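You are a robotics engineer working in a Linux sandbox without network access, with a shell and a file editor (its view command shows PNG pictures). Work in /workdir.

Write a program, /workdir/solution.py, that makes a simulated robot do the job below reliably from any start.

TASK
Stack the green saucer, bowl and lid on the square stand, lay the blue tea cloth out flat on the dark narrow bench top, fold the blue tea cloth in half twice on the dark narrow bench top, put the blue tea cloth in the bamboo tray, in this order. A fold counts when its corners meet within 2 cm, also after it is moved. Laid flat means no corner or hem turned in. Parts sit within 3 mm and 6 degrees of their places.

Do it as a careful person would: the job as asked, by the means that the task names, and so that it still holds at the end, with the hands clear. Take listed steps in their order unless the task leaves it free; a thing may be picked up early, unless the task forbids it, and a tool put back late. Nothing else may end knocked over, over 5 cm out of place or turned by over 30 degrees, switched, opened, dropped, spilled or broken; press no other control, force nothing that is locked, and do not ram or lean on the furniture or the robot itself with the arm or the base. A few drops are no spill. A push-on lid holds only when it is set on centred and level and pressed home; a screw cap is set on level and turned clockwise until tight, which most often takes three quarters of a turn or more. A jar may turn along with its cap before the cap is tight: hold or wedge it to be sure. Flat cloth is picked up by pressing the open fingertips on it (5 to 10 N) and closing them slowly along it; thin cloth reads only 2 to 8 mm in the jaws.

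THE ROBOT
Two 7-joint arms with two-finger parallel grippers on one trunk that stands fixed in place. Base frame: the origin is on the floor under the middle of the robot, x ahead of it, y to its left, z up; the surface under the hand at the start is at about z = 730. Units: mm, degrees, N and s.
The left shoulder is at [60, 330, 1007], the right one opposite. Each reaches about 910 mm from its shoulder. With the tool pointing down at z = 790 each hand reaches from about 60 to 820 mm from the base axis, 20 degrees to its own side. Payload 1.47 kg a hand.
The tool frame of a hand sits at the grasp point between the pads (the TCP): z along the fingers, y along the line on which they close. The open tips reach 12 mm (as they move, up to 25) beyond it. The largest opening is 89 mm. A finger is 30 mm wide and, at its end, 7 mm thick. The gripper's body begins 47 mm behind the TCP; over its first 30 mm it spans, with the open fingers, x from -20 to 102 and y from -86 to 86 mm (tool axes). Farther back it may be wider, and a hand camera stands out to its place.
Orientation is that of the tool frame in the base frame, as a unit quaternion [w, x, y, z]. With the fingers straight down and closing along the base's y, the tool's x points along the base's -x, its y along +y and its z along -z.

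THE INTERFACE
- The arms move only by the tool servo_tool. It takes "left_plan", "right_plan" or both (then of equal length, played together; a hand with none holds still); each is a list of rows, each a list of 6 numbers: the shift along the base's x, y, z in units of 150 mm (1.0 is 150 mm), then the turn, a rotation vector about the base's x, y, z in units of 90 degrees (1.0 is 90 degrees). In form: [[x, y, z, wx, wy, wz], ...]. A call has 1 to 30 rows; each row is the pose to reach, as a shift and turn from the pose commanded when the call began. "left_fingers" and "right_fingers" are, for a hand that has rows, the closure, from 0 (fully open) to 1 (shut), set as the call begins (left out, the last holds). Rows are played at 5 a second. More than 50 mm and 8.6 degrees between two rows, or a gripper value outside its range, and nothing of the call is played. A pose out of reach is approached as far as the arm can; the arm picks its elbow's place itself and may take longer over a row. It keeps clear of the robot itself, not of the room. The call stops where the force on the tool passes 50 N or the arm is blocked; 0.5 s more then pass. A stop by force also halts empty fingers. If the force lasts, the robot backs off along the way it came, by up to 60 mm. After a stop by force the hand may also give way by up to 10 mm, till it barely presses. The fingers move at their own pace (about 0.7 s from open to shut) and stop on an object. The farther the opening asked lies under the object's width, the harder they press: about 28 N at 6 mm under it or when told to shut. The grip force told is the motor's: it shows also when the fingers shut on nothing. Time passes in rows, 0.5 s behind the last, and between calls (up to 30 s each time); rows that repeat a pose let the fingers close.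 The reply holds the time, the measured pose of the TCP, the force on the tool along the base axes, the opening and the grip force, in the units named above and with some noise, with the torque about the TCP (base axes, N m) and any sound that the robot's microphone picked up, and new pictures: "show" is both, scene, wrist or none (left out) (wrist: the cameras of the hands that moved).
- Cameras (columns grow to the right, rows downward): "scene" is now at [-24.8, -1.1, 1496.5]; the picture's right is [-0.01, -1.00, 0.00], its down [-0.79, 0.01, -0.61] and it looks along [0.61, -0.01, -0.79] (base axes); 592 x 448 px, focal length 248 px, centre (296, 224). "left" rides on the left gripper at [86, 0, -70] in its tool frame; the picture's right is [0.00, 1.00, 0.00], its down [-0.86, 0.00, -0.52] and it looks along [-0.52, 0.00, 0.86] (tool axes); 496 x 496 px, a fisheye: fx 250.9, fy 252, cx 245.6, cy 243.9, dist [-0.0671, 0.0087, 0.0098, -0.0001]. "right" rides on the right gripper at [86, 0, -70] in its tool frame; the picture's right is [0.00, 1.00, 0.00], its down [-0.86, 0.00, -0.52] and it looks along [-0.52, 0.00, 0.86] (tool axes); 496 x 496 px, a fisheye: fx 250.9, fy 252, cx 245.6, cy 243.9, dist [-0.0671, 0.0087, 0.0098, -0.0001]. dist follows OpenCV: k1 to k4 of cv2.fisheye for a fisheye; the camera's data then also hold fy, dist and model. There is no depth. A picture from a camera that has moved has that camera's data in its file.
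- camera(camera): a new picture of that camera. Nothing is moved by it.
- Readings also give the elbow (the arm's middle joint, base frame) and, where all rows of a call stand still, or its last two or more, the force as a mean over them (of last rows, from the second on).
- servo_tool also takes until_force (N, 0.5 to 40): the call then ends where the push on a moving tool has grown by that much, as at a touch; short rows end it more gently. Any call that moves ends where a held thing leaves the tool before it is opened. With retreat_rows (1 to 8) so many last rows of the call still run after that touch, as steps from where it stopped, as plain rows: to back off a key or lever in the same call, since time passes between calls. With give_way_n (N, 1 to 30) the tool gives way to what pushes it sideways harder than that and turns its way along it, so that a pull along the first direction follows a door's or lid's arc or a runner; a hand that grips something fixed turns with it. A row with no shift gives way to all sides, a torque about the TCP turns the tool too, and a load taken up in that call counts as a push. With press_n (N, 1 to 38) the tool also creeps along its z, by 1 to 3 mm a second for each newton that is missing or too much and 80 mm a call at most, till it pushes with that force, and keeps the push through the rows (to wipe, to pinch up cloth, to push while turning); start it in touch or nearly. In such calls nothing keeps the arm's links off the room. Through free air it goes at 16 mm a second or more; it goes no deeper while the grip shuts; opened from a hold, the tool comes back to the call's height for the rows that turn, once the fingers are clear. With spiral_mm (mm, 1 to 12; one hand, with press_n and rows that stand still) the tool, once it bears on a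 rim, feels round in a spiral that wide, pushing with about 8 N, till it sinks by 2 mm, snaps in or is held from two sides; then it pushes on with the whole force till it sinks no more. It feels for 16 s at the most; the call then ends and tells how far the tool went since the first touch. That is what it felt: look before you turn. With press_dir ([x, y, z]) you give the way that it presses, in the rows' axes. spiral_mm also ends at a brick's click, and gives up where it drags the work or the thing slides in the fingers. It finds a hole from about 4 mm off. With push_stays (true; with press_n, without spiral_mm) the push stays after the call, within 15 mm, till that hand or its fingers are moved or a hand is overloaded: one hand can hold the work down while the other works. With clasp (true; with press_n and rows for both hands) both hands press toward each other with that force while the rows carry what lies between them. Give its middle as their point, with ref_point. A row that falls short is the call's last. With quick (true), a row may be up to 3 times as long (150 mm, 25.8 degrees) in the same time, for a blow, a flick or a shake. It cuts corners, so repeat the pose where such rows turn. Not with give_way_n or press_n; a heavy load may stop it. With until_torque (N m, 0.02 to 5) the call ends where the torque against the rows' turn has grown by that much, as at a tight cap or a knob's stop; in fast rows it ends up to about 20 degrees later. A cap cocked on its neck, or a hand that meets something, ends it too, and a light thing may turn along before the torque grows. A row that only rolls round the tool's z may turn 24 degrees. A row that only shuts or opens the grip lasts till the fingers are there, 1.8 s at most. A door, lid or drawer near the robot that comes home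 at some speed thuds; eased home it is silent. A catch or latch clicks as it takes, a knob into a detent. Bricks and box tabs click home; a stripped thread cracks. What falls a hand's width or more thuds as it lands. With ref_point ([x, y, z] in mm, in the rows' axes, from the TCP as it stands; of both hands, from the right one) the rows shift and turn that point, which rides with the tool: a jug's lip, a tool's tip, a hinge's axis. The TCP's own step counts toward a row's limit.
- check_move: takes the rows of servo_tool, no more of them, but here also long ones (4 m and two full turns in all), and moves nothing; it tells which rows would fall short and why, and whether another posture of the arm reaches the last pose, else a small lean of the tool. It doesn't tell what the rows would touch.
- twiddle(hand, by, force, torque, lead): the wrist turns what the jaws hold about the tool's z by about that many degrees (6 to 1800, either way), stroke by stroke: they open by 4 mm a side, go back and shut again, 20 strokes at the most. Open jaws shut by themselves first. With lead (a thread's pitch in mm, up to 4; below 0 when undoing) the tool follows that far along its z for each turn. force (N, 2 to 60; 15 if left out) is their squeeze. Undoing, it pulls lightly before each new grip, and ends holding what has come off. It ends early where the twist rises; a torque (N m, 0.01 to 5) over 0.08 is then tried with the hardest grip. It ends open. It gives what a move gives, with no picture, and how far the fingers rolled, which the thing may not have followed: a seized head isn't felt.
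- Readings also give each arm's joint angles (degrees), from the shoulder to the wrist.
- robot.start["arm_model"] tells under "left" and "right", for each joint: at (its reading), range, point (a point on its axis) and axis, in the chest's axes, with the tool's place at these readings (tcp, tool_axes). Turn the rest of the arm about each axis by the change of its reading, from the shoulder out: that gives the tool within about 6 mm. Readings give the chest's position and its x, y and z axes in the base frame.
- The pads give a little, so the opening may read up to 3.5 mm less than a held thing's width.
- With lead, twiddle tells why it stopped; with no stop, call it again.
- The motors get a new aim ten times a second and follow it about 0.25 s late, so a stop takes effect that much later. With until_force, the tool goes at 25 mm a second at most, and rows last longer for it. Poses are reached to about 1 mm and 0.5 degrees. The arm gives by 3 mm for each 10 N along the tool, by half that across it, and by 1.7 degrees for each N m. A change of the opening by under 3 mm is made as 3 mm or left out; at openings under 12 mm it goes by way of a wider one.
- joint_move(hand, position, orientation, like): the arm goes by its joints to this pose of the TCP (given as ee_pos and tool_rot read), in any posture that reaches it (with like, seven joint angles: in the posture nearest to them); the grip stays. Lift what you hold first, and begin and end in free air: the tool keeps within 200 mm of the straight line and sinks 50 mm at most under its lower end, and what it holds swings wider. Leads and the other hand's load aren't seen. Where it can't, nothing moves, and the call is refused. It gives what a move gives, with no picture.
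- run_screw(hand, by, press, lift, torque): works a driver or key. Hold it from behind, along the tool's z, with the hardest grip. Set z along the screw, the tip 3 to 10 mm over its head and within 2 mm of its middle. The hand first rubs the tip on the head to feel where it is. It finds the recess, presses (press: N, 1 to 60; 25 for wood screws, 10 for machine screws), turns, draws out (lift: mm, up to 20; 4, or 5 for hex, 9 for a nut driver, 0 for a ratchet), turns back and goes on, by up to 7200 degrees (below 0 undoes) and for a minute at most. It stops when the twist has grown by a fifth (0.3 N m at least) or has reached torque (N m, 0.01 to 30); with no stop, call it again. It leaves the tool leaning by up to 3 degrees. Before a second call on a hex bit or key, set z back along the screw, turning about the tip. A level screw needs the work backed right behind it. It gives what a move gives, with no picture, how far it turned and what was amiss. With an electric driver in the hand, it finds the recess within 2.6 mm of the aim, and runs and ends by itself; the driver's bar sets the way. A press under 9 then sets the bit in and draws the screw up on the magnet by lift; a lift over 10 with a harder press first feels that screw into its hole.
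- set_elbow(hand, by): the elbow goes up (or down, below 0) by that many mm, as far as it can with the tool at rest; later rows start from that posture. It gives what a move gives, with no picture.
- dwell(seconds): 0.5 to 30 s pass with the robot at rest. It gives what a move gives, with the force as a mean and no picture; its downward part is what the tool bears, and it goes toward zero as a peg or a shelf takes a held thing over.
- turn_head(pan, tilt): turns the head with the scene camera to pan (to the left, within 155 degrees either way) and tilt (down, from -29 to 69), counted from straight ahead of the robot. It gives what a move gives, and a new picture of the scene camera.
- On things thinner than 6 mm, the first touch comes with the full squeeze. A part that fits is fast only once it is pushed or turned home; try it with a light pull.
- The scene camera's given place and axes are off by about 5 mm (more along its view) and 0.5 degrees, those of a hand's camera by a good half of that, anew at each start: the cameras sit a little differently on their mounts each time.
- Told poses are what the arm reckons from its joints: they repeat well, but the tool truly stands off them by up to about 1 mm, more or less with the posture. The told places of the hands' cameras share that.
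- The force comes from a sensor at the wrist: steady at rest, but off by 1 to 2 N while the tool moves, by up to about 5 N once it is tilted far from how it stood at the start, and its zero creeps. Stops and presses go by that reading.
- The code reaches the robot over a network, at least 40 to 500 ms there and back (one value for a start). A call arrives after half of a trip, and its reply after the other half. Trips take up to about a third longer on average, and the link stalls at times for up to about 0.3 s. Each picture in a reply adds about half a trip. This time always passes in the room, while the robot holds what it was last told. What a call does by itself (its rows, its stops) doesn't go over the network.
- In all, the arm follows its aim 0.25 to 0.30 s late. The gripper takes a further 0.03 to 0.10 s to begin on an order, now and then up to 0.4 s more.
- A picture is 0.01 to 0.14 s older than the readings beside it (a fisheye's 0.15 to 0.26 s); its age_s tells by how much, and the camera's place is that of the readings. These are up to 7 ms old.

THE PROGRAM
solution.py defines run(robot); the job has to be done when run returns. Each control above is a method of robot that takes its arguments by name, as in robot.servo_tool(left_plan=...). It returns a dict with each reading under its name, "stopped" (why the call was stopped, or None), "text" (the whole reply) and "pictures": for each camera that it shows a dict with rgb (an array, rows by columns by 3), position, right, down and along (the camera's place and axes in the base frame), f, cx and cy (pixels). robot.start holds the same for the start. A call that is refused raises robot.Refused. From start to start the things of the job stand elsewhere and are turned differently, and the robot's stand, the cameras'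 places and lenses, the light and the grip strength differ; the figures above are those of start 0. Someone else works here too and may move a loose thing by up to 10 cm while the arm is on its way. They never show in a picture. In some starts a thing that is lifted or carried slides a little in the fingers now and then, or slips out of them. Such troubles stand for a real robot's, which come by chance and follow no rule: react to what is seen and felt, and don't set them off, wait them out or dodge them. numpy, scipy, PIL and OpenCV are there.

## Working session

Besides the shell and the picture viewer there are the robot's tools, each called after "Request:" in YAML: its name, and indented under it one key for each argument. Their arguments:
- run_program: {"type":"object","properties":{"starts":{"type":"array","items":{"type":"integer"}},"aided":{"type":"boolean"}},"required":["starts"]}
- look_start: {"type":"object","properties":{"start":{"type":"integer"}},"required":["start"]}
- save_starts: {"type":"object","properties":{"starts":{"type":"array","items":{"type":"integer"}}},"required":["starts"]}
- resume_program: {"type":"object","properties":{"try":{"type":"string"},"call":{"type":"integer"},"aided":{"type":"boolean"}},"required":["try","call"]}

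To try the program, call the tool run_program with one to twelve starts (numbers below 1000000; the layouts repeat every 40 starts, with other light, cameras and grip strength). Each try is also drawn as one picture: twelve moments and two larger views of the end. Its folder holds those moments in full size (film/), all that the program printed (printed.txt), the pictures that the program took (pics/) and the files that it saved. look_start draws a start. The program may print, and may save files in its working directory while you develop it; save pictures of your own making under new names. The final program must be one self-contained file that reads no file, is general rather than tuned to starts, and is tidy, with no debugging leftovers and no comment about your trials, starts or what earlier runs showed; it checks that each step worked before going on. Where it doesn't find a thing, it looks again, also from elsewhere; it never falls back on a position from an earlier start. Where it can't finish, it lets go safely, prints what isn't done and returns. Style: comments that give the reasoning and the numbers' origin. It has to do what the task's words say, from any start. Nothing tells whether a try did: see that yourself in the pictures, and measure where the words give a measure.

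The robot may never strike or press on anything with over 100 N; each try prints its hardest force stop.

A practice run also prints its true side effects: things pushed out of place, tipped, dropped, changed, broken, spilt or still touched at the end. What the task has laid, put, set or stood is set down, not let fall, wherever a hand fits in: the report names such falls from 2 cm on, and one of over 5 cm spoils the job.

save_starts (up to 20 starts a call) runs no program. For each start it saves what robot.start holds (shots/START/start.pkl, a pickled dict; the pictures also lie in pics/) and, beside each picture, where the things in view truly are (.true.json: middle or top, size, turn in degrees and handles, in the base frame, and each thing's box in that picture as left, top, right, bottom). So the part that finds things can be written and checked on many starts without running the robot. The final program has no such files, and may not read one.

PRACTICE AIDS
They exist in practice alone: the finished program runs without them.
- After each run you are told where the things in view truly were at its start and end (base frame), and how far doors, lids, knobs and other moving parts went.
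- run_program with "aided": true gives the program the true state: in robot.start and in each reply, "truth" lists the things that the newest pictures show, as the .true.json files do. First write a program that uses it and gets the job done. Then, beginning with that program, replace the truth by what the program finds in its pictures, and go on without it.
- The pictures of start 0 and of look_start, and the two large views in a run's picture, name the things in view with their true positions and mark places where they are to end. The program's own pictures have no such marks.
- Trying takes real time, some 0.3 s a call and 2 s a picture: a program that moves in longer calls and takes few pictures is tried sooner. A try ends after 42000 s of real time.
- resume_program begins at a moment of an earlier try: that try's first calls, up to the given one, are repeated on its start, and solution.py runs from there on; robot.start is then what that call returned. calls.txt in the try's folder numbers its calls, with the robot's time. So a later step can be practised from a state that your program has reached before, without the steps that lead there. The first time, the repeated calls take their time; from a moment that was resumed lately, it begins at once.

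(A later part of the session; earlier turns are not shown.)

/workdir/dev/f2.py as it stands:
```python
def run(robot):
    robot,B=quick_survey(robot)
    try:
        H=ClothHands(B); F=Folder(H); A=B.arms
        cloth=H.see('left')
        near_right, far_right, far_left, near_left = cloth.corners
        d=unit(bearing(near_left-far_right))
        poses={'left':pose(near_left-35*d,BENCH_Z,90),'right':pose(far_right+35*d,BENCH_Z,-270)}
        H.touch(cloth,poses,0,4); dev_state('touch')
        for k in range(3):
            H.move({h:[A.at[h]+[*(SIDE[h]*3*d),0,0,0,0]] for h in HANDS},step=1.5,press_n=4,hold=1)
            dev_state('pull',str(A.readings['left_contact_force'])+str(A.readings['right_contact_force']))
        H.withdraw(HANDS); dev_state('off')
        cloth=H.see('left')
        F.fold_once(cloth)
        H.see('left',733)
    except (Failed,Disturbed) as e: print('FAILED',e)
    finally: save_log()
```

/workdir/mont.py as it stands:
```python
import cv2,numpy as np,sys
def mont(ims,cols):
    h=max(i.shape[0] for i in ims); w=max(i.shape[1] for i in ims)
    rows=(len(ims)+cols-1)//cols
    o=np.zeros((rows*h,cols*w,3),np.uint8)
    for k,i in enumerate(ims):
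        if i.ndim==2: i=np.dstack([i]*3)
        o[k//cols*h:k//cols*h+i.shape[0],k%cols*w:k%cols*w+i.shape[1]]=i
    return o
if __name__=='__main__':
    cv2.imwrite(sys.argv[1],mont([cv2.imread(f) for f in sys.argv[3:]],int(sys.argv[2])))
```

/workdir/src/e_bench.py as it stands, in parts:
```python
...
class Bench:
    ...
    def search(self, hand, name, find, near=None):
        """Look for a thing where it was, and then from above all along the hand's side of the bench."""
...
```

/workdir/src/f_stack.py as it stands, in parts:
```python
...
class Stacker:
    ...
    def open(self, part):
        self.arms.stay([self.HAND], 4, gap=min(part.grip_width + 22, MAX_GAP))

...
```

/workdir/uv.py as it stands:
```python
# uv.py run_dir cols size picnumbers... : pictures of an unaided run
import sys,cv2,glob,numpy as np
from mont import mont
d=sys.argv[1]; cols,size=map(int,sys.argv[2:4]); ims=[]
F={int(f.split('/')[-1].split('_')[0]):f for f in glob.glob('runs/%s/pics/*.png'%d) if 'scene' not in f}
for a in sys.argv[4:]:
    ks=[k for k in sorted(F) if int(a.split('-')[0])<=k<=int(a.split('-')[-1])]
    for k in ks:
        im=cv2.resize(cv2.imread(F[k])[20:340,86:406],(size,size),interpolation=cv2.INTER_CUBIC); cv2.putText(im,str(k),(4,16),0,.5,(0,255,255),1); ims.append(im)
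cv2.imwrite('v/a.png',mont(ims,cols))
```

View /workdir/v/a.png

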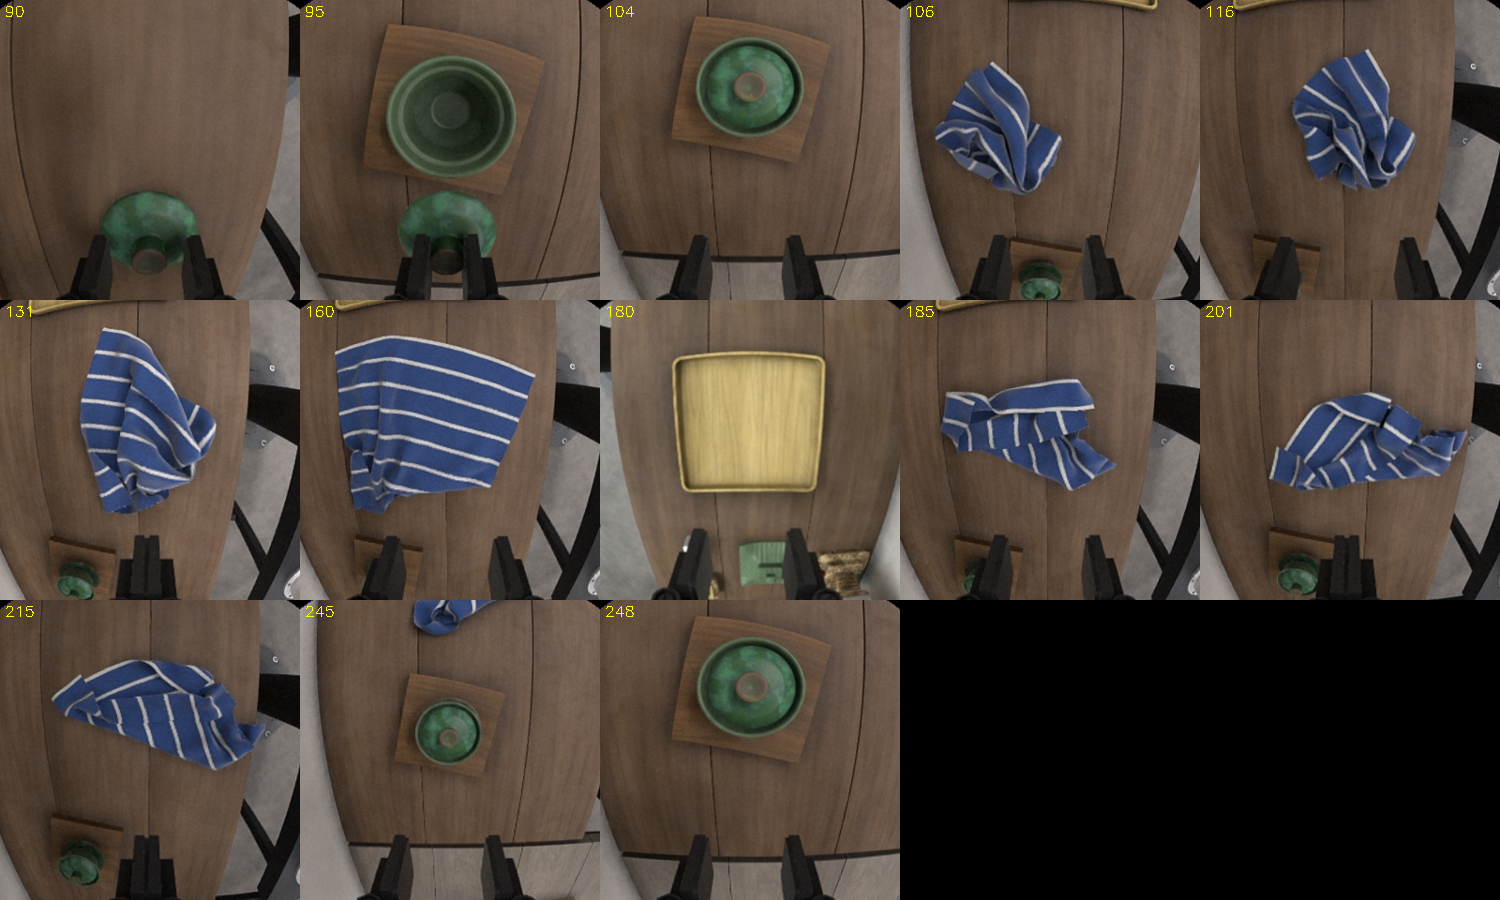

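View /workdir/runs/083_start1047/film.png

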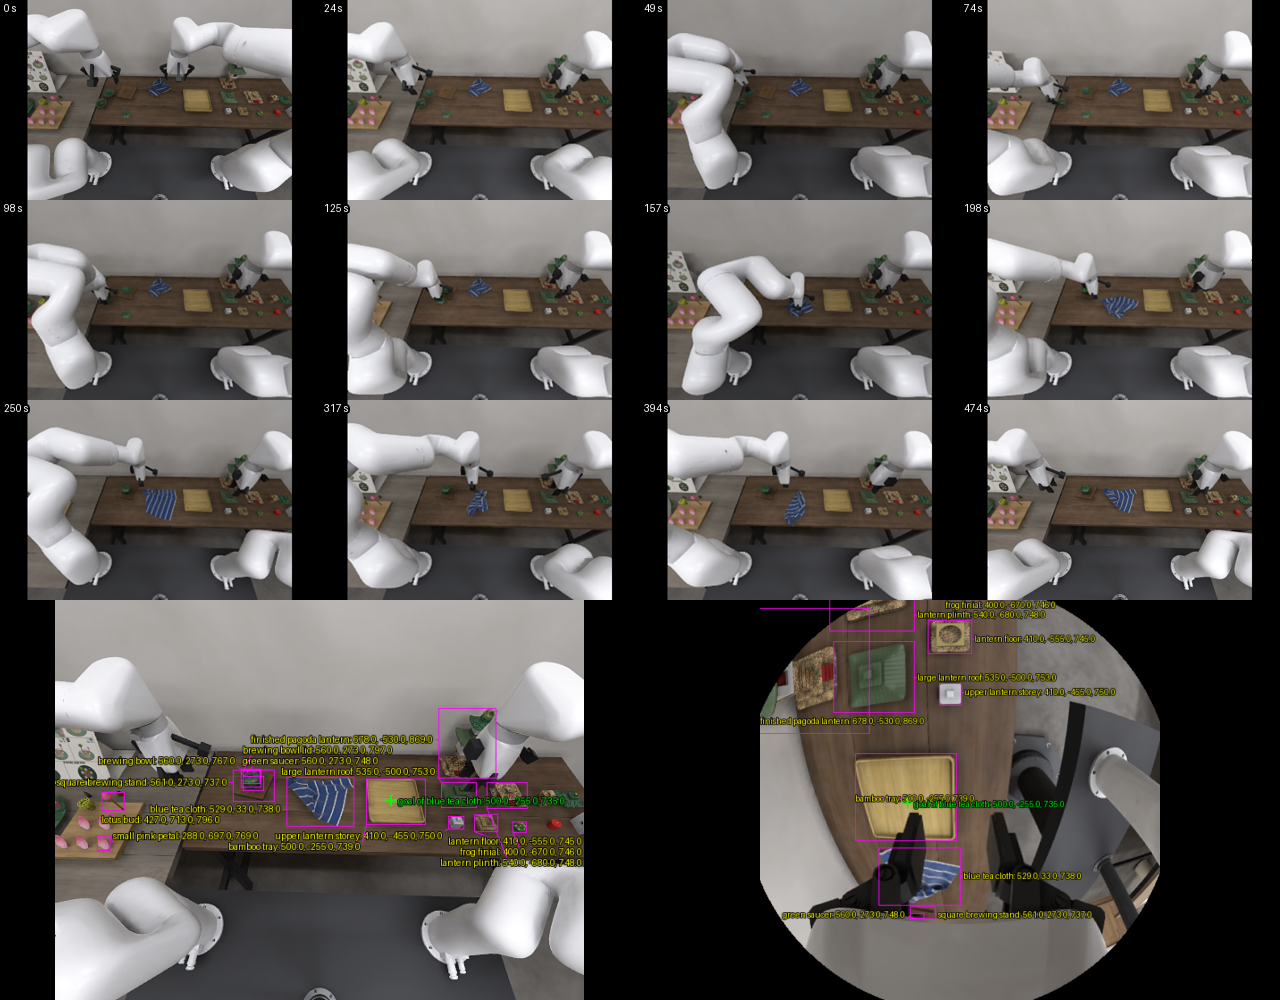

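```bash
cd /workdir; for s in 1038 1039 1040; do ls runs/083_start$s/pics | grep png | grep -v scene | sed 's/.png//; s/_left/l/; s/_right/r/' | tr '\n' ' '; echo; done; python3 uv.py 083_start1038 6 250 150-380
```

```text
000l 000r 005l 007r 010r 014r 015r 021l 023l 027l 031l 034l 038l 046l 052l 056l 060l 068l 071l 074l 079l 088l 090l 094l 099l 107l 109l 119l 134l 163l 189l 192l 194l 198l 212r 215r 220r 225l 251l 261l 287l 296l 311l 336l 340l 349l 362l 368l 376l 380l 388l 392l 399l 424l 430l 438l 442l 449l 451l 453l 458l 470r 473r 479r 482r 487r 494r 511r 514r 517r 522r 525r 529r 535r 538r 544r 561r 565r 568r 574l 576l 
000l 000r 005l 008r 010r 014r 015r 021l 023l 027l 031l 034l 038l 041l 051l 053l 057l 062l 070l 073l 077l 082l 091l 093l 103l 118l 148l 153l 162l 167l 175l 179l 188l 190l 192l 197l 210r 213r 220r 223r 230r 237r 255r 258r 261r 268r 271r 275r 281r 284r 290r 308r 312r 315r 319l 333r 338l 354l 362l 376l 390l 398l 410l 420l 446r 453l 461l 474l 485l 511l 520l 528l 556l 560l 569l 573l 581l 583l 585l 589l 602r 605r 610r 613r 618r 625r 642r 645r 648r 653r 656r 660r 666r 669r 675r 691r 695r 699r 705l 707l 
000l 000r 005l 008r 010r 014r 015r 021l 023l 027l 031l 034l 037l 041l 050l 053l 056l 061l 071l 073l 077l 082l 091l 093l 102l 114l 144l 173l 179l 186l 191l 199l 203l 211l 213l 215l 219l 233r 236r 241r 249r 266r 270r 273r 278r 282r 286r 291r 294r 301r 318r 322r 326r 330l 346l 372l 380l 393l 417l 426l 439l 466l 470l 477l 480l 482l 486l 498r 501r 507r 510r 515r 522r 539r 542r 545r 550r 553r 557r 563r 566r 572r 588r 593r 596r 602l 604l 
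```

View /workdir/v/a.png

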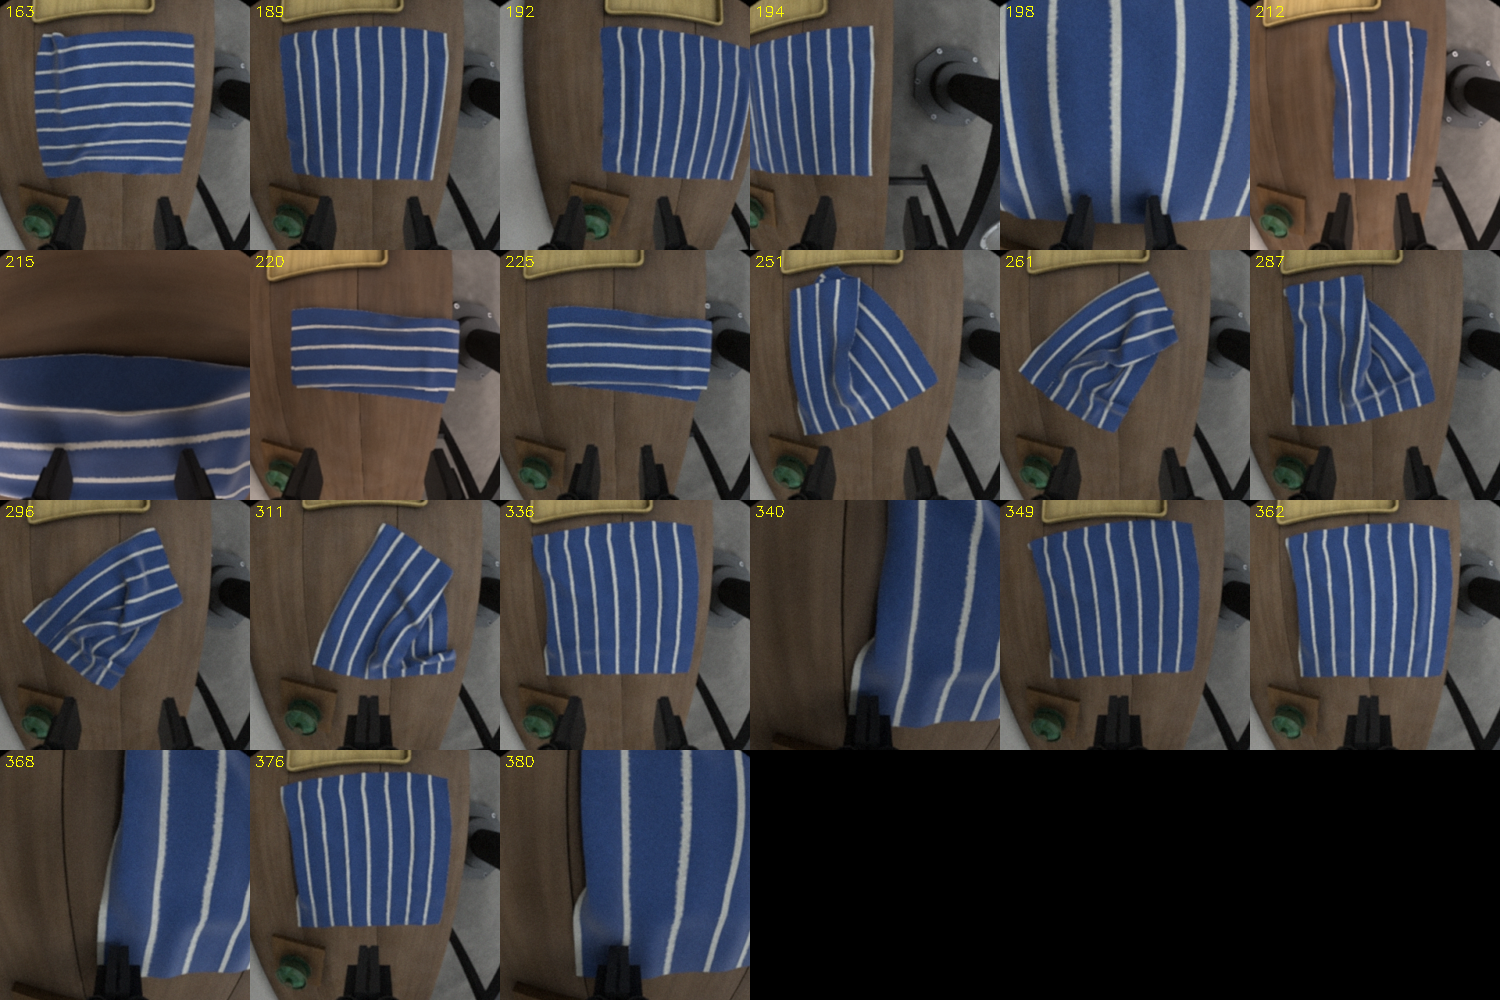

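```bash
cd /workdir; python3 uv.py 083_start1039 5 300 210 223 255 268 281 308-338; cp v/a.png v/b.png; python3 uv.py 083_start1040 5 300 233 266 278 291 318-346 ; python3 -c "
import cv2,numpy as np
cv2.imwrite('v/a.png',np.vstack([cv2.imread('v/b.png'),cv2.imread('v/a.png')]))"
```

```text
(no output)
```

View /workdir/v/a.png

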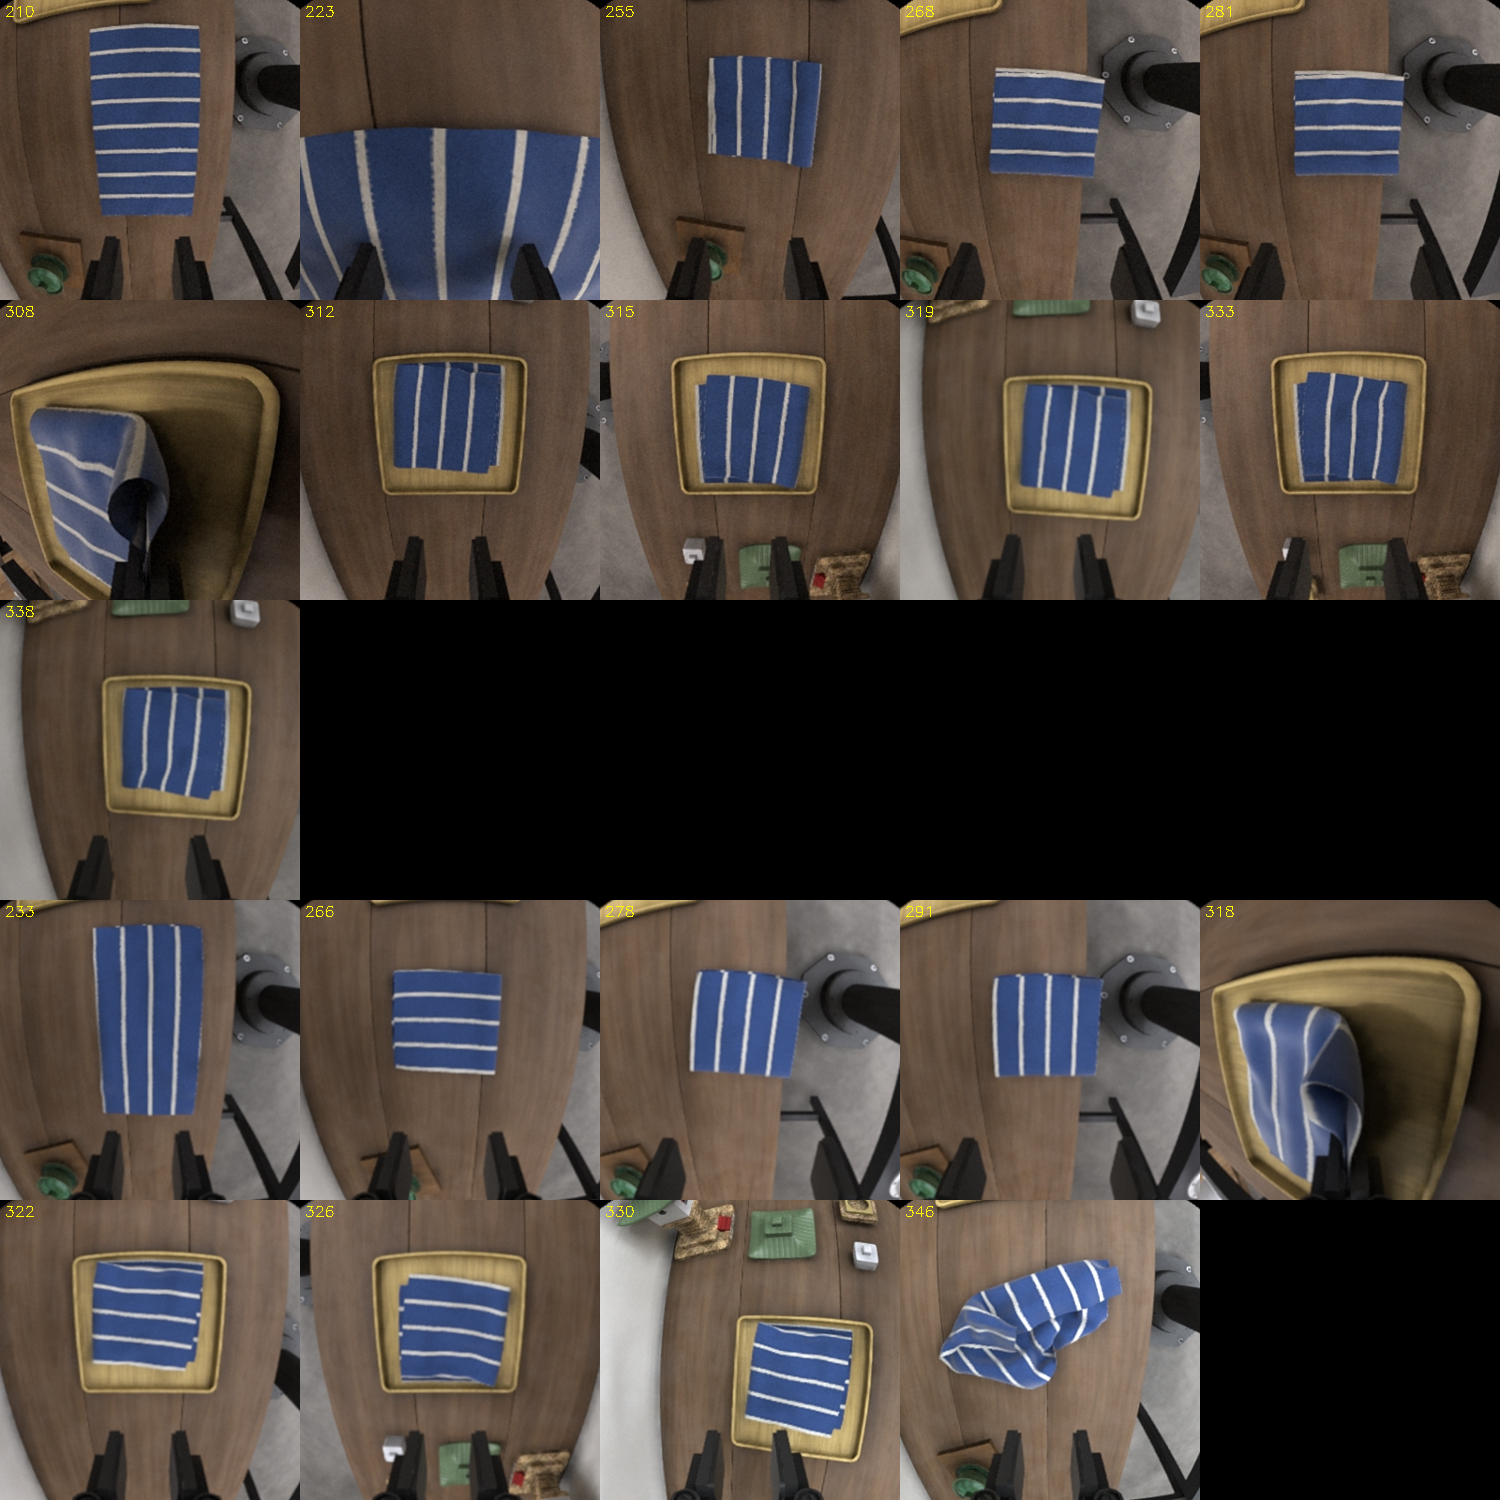

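```bash
cd /workdir; ls runs/083_start1042/pics | grep png | grep -v scene | sed 's/.png//; s/_left/l/; s/_right/r/' | tr '\n' ' '; for r in 076 080 081 082; do python3 f2.py $r | grep -v "^[0-9]" | awk '{printf "%s ", $1}'; echo; done; cat f2.py; python3 uv.py 083_start1042 6 250 140-330
```

```text
000l 000r 005l 008r 010r 014r 015r 021l 023l 027l 031l 034l 036l 040l 043l 052l 055l 058l 063l 072l 075l 078l 083l 092l 094l 103l 118l 146l 155l 159l 167l 172l 181l 183l 185l 189l 203r 206r 212r 215r 221r 228r 246r 249r 252r 258r 261r 266r 271r 274r 281r 298r 302r 305r 312l 314l -8,+2 +2,-3 +2,+2 -6,-2 -4,+0 -3,+1 +11,-0 +4,-4 +6,-2 -4,+2 +0,-1 
-17,-22 +5,+2 +3,+1 -4,+2 -2,-8 +0,+2 +0,+2 +2,+0 +29,-5 +14,-4 -6,-0 
+3,-4 +6,-2 +6,+2 -6,+0 +8,+0 +6,-1 +6,+2 -3,-6 +6,-4 -1,+2 +8,+2 +12,+0 
+2,+0 +4,-1 +6,+0 +0,-0 +6,+1 +9,+1 +10,+1 +4,+1 +7,-2 +4,-3 +9,-8 +12,-1 
# f2.py run: fold 2 and the transfer, as signed offsets of the top half (u: away from the 2nd fold, v: sideways), z of the corners
import sys,glob,re,numpy as np
def corners(l):
    m=re.findall(r'(-?\d+),(-?\d+),(-?\d+)',l); return np.array(m,float) if len(m)==4 else None
for d in sorted(sum((glob.glob('runs/%s_start*'%n) for n in sys.argv[1:]),[]),key=lambda d:int(d.split('start')[1])):
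    L=open(d+'/dev.txt').read().split('\n'); o=[]; top=None; nl=0
    for l in L:
        if l.startswith('STACKED'): o.append('e%s %s'%(l.split()[3],l.split()[-1]))
        if l.startswith('  take'): nl+=1
        if l.startswith('  !!'): o.append('!'+l.split()[-1])
        m=re.match(r' #(\d+) (\S+)',l); C=corners(l)
        if not m or C is None: continue
        t=m[2]
        if top is None and re.match(r'up-?\d',t): top=np.argsort(C[:,0])[:2]; bot=np.argsort(C[:,0])[2:]; o.append('lays%d %s len%.0f'%(nl,t,C[bot,0].mean()-C[top,0].mean())); continue
        if top is None: continue
        if t=='taut': o.append(l.split('|')[1].split('f0')[1].split('far')[0] if 'f0' in l else ''); continue
        if t=='over': o.append(' '.join(l.split('moved')[1].split())+'\n     ' if 'moved' in l else ''); continue
        if 'SPREAD' not in l or t=='END': continue
        off=(C[top].mean(0)-C[bot].mean(0))
        o.append('%s%+.0f,%+.0f z%.0f(%s)'%('' if t=='see' else t[:3]+':',off[0],off[1],np.ptp(C[:,2]),l.split('SPREAD')[1].split()[0][:-2]))
    print(d[9:].replace('start',''),' '.join(o))
```

View /workdir/v/a.png

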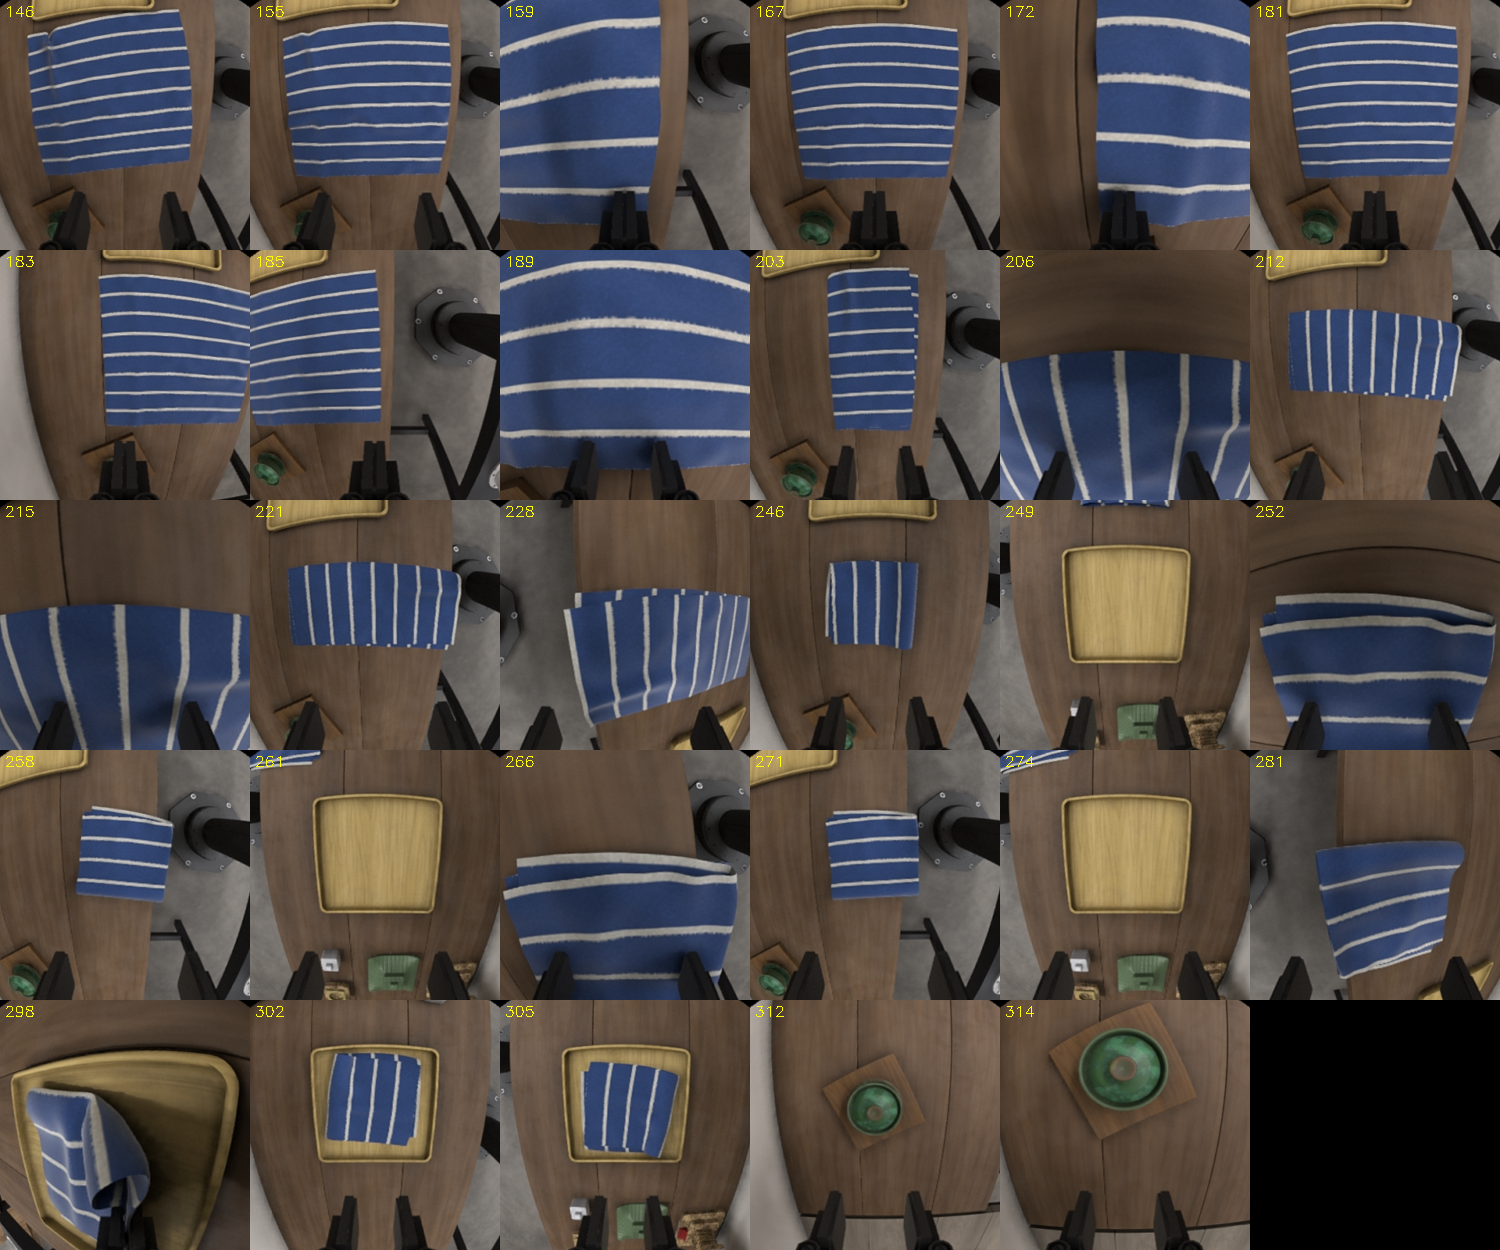

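```bash
cd /workdir; cat > fe.py <<'E'
# fe.py runs: first fold's errors at both ends against what was measured
import sys,glob,re,numpy as np
def corners(l):
    m=re.findall(r'(-?\d+),(-?\d+),(-?\d+)',l); return np.array(m,float) if len(m)==4 else None
for d in sorted(sum((glob.glob('runs/%s_start*'%n) for n in sys.argv[1:]),[])):
    try: L=open(d+'/dev.txt').read().split('\n')
    except: continue
    flat=None; drawn=False; pin=None
    for l in L:
        m=re.match(r' #(\d+) (\S+)',l); C=corners(l)
        if not m or C is None: continue
        if m[2]=='pinched': pin=l
        if m[2]=='drawn': drawn=True
        if m[2]=='see':
            meas=l.split('|')[2]
            if drawn and flat is not None:
                F=corners(flat); far=np.argsort(F[:,0])[2:]; near=np.argsort(F[:,0])[:2]
                far=far[np.argsort(-F[far,1])]; near=near[np.argsort(-F[near,1])]
                e=C[near]-C[far]   # top (near half) - bottom
                stripes='x' if (far[0]+far[1]) in (1,5) else 'y'
                print(d[5:],m[1],stripes,'L %+3.0f %+3.0f R %+3.0f %+3.0f'%(*e[0,:2],*e[1,:2]),'gaps',pin.split('gap')[1].split('|')[0],'| flat',flat.split('|')[2],'D',re.search(r' D (\d+ \d+)',flat)[1],'| strip',meas)
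            drawn=False; flat=l if ' L ' in l else None
E
python3 fe.py 076 077 078 079 080 081 082
```

```text
076_start10 183 y L  -3  +4 R  -1  +2 gaps  2.0 2.0  | flat  d 279 278 w 278 279 dent 8.6 D 386 379 | strip  d 140 140 w 282 280 dent 6.6
076_start14 176 y L  +0  +4 R  -4  +0 gaps  2.0 2.4  | flat  d 276 278 w 280 272 dent 4.8 D 384 383 | strip  d 142 140 w 283 276 dent 5.9
076_start17 186 y L  +1  +7 R  -3  +4 gaps  2.0 2.0  | flat  d 271 273 w 281 270 dent 5.5 D 382 376 | strip  d 139 140 w 286 274 dent 7.1
076_start21 193 y L  +0  +4 R  -3  +1 gaps  1.9 2.4  | flat  d 275 281 w 281 281 dent 5.3 D 387 388 | strip  d 140 141 w 282 285 dent 9.1
076_start28 154 x L  +0  -4 R  +1  +0 gaps  2.0 2.0  | flat  d 278 279 w 278 279 dent 5.0 D 387 387 | strip  d 142 142 w 282 276 dent 6.5
076_start3 200 x L  +0  -8 R  -1  -4 gaps  1.9 1.9  | flat  d 280 281 w 279 281 dent 3.4 D 393 383 | strip  d 142 142 w 284 278 dent 5.4
076_start35 341 y L  +0  -1 R  +1  +5 gaps  2.3 2.0  | flat  d 279 279 w 284 280 dent 2.9 D 390 391 | strip  d 143 141 w 282 279 dent 4.3
076_start4 172 y L  -1  +1 R  -3  -2 gaps  2.0 2.4  | flat  d 277 276 w 280 282 dent 5.3 D 383 390 | strip  d 141 141 w 282 278 dent 4.6
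076_start5 179 x L  +1  -3 R  -1  -2 gaps  1.9 1.9  | flat  d 283 277 w 281 280 dent 3.3 D 392 388 | strip  d 142 142 w 283 279 dent 3.8
076_start7 204 y L  +3  -2 R  +5  +3 gaps  2.0 2.0  | flat  d 278 274 w 279 279 dent 6.7 D 386 381 | strip  d 142 138 w 283 271 dent 8.2
076_start8 190 y L  +0  +0 R  +1  +4 gaps  1.9 2.6  | flat  d 279 280 w 278 279 dent 3.9 D 390 389 | strip  d 141 142 w 283 277 dent 5.0
080_start0 231 y L  +1  +1 R  -1  +4 gaps  2.0 2.0  | flat  d 277 280 w 283 279 dent 4.9 D 388 387 | strip  d 140 142 w 283 281 dent 5.3
080_start11 294 x L  +2  +0 R  -1  +1 gaps  2.0 2.0  | flat  d 279 277 w 277 280 dent 4.7 D 386 388 | strip  d 142 142 w 280 276 dent 4.5
080_start12 185 y L  +1  -1 R +10  +0 gaps  1.9 1.9  | flat  d 281 277 w 281 279 dent 5.4 D 385 386 | strip  d 141 136 w 280 280 dent 5.2
080_start2 159 x L  +2  -3 R  +0  -2 gaps  2.5 2.1  | flat  d 278 280 w 277 277 dent 3.9 D 389 385 | strip  d 142 143 w 282 274 dent 4.9
080_start27 293 y L  +1  +2 R  +0  +3 gaps  1.9 1.9  | flat  d 280 274 w 279 280 dent 5.0 D 386 385 | strip  d 142 143 w 284 279 dent 6.3
080_start32 156 x L  +0  -3 R  -1  +0 gaps  2.3 2.1  | flat  d 280 280 w 278 280 dent 4.3 D 390 388 | strip  d 142 142 w 280 279 dent 3.6
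080_start35 170 y L  +0  +6 R  +0  +3 gaps  2.3 2.0  | flat  d 274 277 w 281 276 dent 6.6 D 389 378 | strip  d 142 141 w 287 277 dent 5.8
080_start41 168 x L  +1  -9 R  +0  -2 gaps  2.4 2.0  | flat  d 277 282 w 280 276 dent 6.5 D 390 385 | strip  d 142 142 w 283 275 dent 4.2
080_start43 173 y L  -1  +3 R  +2 +10 gaps  2.0 2.4  | flat  d 281 278 w 277 278 dent 3.6 D 390 380 | strip  d 141 141 w 285 277 dent 5.6
080_start54 174 y L  -1  +6 R  -1  +7 gaps  2.0 2.0  | flat  d 275 278 w 279 278 dent 6.8 D 388 380 | strip  d 141 141 w 283 280 dent 4.5
080_start9 176 x L  -2  -4 R  +0  -2 gaps  2.0 2.4  | flat  d 280 278 w 278 279 dent 3.2 D 391 386 | strip  d 142 141 w 282 276 dent 4.5
081_start13 149 x L  +1  -3 R  -1  -1 gaps  1.9 1.9  | flat  d 281 282 w 279 275 dent 4.2 D 390 386 | strip  d 143 142 w 278 278 dent 3.2
081_start15 211 x L  +0  +0 R  -2  +3 gaps  2.6 1.9  | flat  d 282 282 w 279 280 dent 5.0 D 388 389 | strip  d 142 143 w 280 279 dent 5.4
081_start16 330 x L  -2  -3 R  +1  -1 gaps  1.9 1.9  | flat  d 282 281 w 279 276 dent 7.6 D 382 384 | strip  d 143 143 w 280 278 dent 6.7
081_start18 169 x L  +2  -8 R  +0  -4 gaps  2.0 2.0  | flat  d 280 280 w 274 271 dent 6.8 D 388 382 | strip  d 143 142 w 283 271 dent 5.9
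081_start19 171 x L  +1  -2 R  +1  -2 gaps  2.4 2.0  | flat  d 278 278 w 278 276 dent 4.4 D 386 388 | strip  d 142 141 w 280 277 dent 5.0
081_start20 157 x L  +3  -7 R  +1  -2 gaps  1.9 1.9  | flat  d 280 279 w 277 276 dent 3.6 D 389 384 | strip  d 142 141 w 281 275 dent 4.9
081_start22 176 y L  +1  +5 R  +0  +9 gaps  2.0 2.0  | flat  d 277 276 w 281 276 dent 6.6 D 390 380 | strip  d 142 140 w 285 276 dent 5.7
081_start40 193 y L  +1  +0 R  -1  +1 gaps  2.4 1.9  | flat  d 271 278 w 284 279 dent 4.9 D 382 385 | strip  d 140 140 w 280 281 dent 5.5
081_start6 251 x L  +4  -7 R  -2  -1 gaps  2.1 2.1  | flat  d 282 282 w 282 280 dent 3.5 D 389 383 | strip  d 142 143 w 283 278 dent 4.9
081_start81 199 x L  +3  -5 R  -1  -2 gaps  2.1 2.1  | flat  d 278 281 w 281 277 dent 7.0 D 389 386 | strip  d 142 141 w 284 274 dent 6.5
081_start83 195 x L  +5  -3 R  -1  +1 gaps  2.4 2.4  | flat  d 281 280 w 280 280 dent 2.6 D 391 389 | strip  d 142 141 w 281 278 dent 3.3
081_start94 177 y L  -1  +2 R  +0  +0 gaps  1.9 1.9  | flat  d 272 274 w 283 270 dent 7.5 D 385 382 | strip  d 142 140 w 284 277 dent 5.9
082_start23 174 x L  +0  -3 R  -2  +0 gaps  1.9 2.2  | flat  d 279 280 w 279 273 dent 4.4 D 387 388 | strip  d 142 142 w 283 273 dent 6.0
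082_start24 177 y L  +1  +2 R  +2  +4 gaps  2.0 2.0  | flat  d 279 281 w 278 280 dent 4.6 D 389 387 | strip  d 141 140 w 282 276 dent 5.3
082_start25 163 x L  +1  -7 R  +0  -2 gaps  2.6 2.6  | flat  d 277 282 w 278 278 dent 5.9 D 390 385 | strip  d 142 142 w 283 276 dent 5.1
082_start26 190 y L  -1  +5 R  -1  +7 gaps  2.5 2.5  | flat  d 275 280 w 276 271 dent 8.3 D 386 376 | strip  d 135 141 w 282 272 dent 7.5
082_start26 450 y L  -1  +1 R  -2  +5 gaps  2.0 2.0  | flat  d 280 277 w 278 283 dent 5.7 D 387 386 | strip  d 141 141 w 281 278 dent 4.7
082_start27 153 x L  +0  -4 R  +0  +0 gaps  1.9 1.9  | flat  d 279 279 w 277 282 dent 4.5 D 388 387 | strip  d 142 144 w 279 280 dent 4.0
082_start29 169 x L  +2  -7 R  +0  -2 gaps  2.5 2.0  | flat  d 280 278 w 278 277 dent 6.0 D 390 385 | strip  d 143 142 w 283 276 dent 4.5
082_start31 230 y L  -2  +4 R  +2  +1 gaps  2.0 2.0  | flat  d 273 276 w 280 281 dent 4.5 D 390 383 | strip  d 142 140 w 284 277 dent 4.6
082_start33 175 x L  +0  -6 R  -2  -3 gaps  2.0 2.0  | flat  d 281 279 w 278 279 dent 4.1 D 394 386 | strip  d 143 141 w 284 277 dent 4.8
082_start34 199 y L  +2  +4 R  -2  +6 gaps  2.4 2.0  | flat  d 282 278 w 280 277 dent 5.2 D 388 384 | strip  d 142 141 w 284 276 dent 7.0
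082_start35 173 y L  +1  +8 R  -6  +4 gaps  2.0 2.0  | flat  d 275 276 w 283 273 dent 5.4 D 389 381 | strip  d 140 137 w 285 278 dent 7.3
082_start94 186 y L  +0  +5 R  +1  +2 gaps  2.6 1.9  | flat  d 274 278 w 282 275 dent 5.0 D 388 383 | strip  d 142 140 w 284 277 dent 5.2
```

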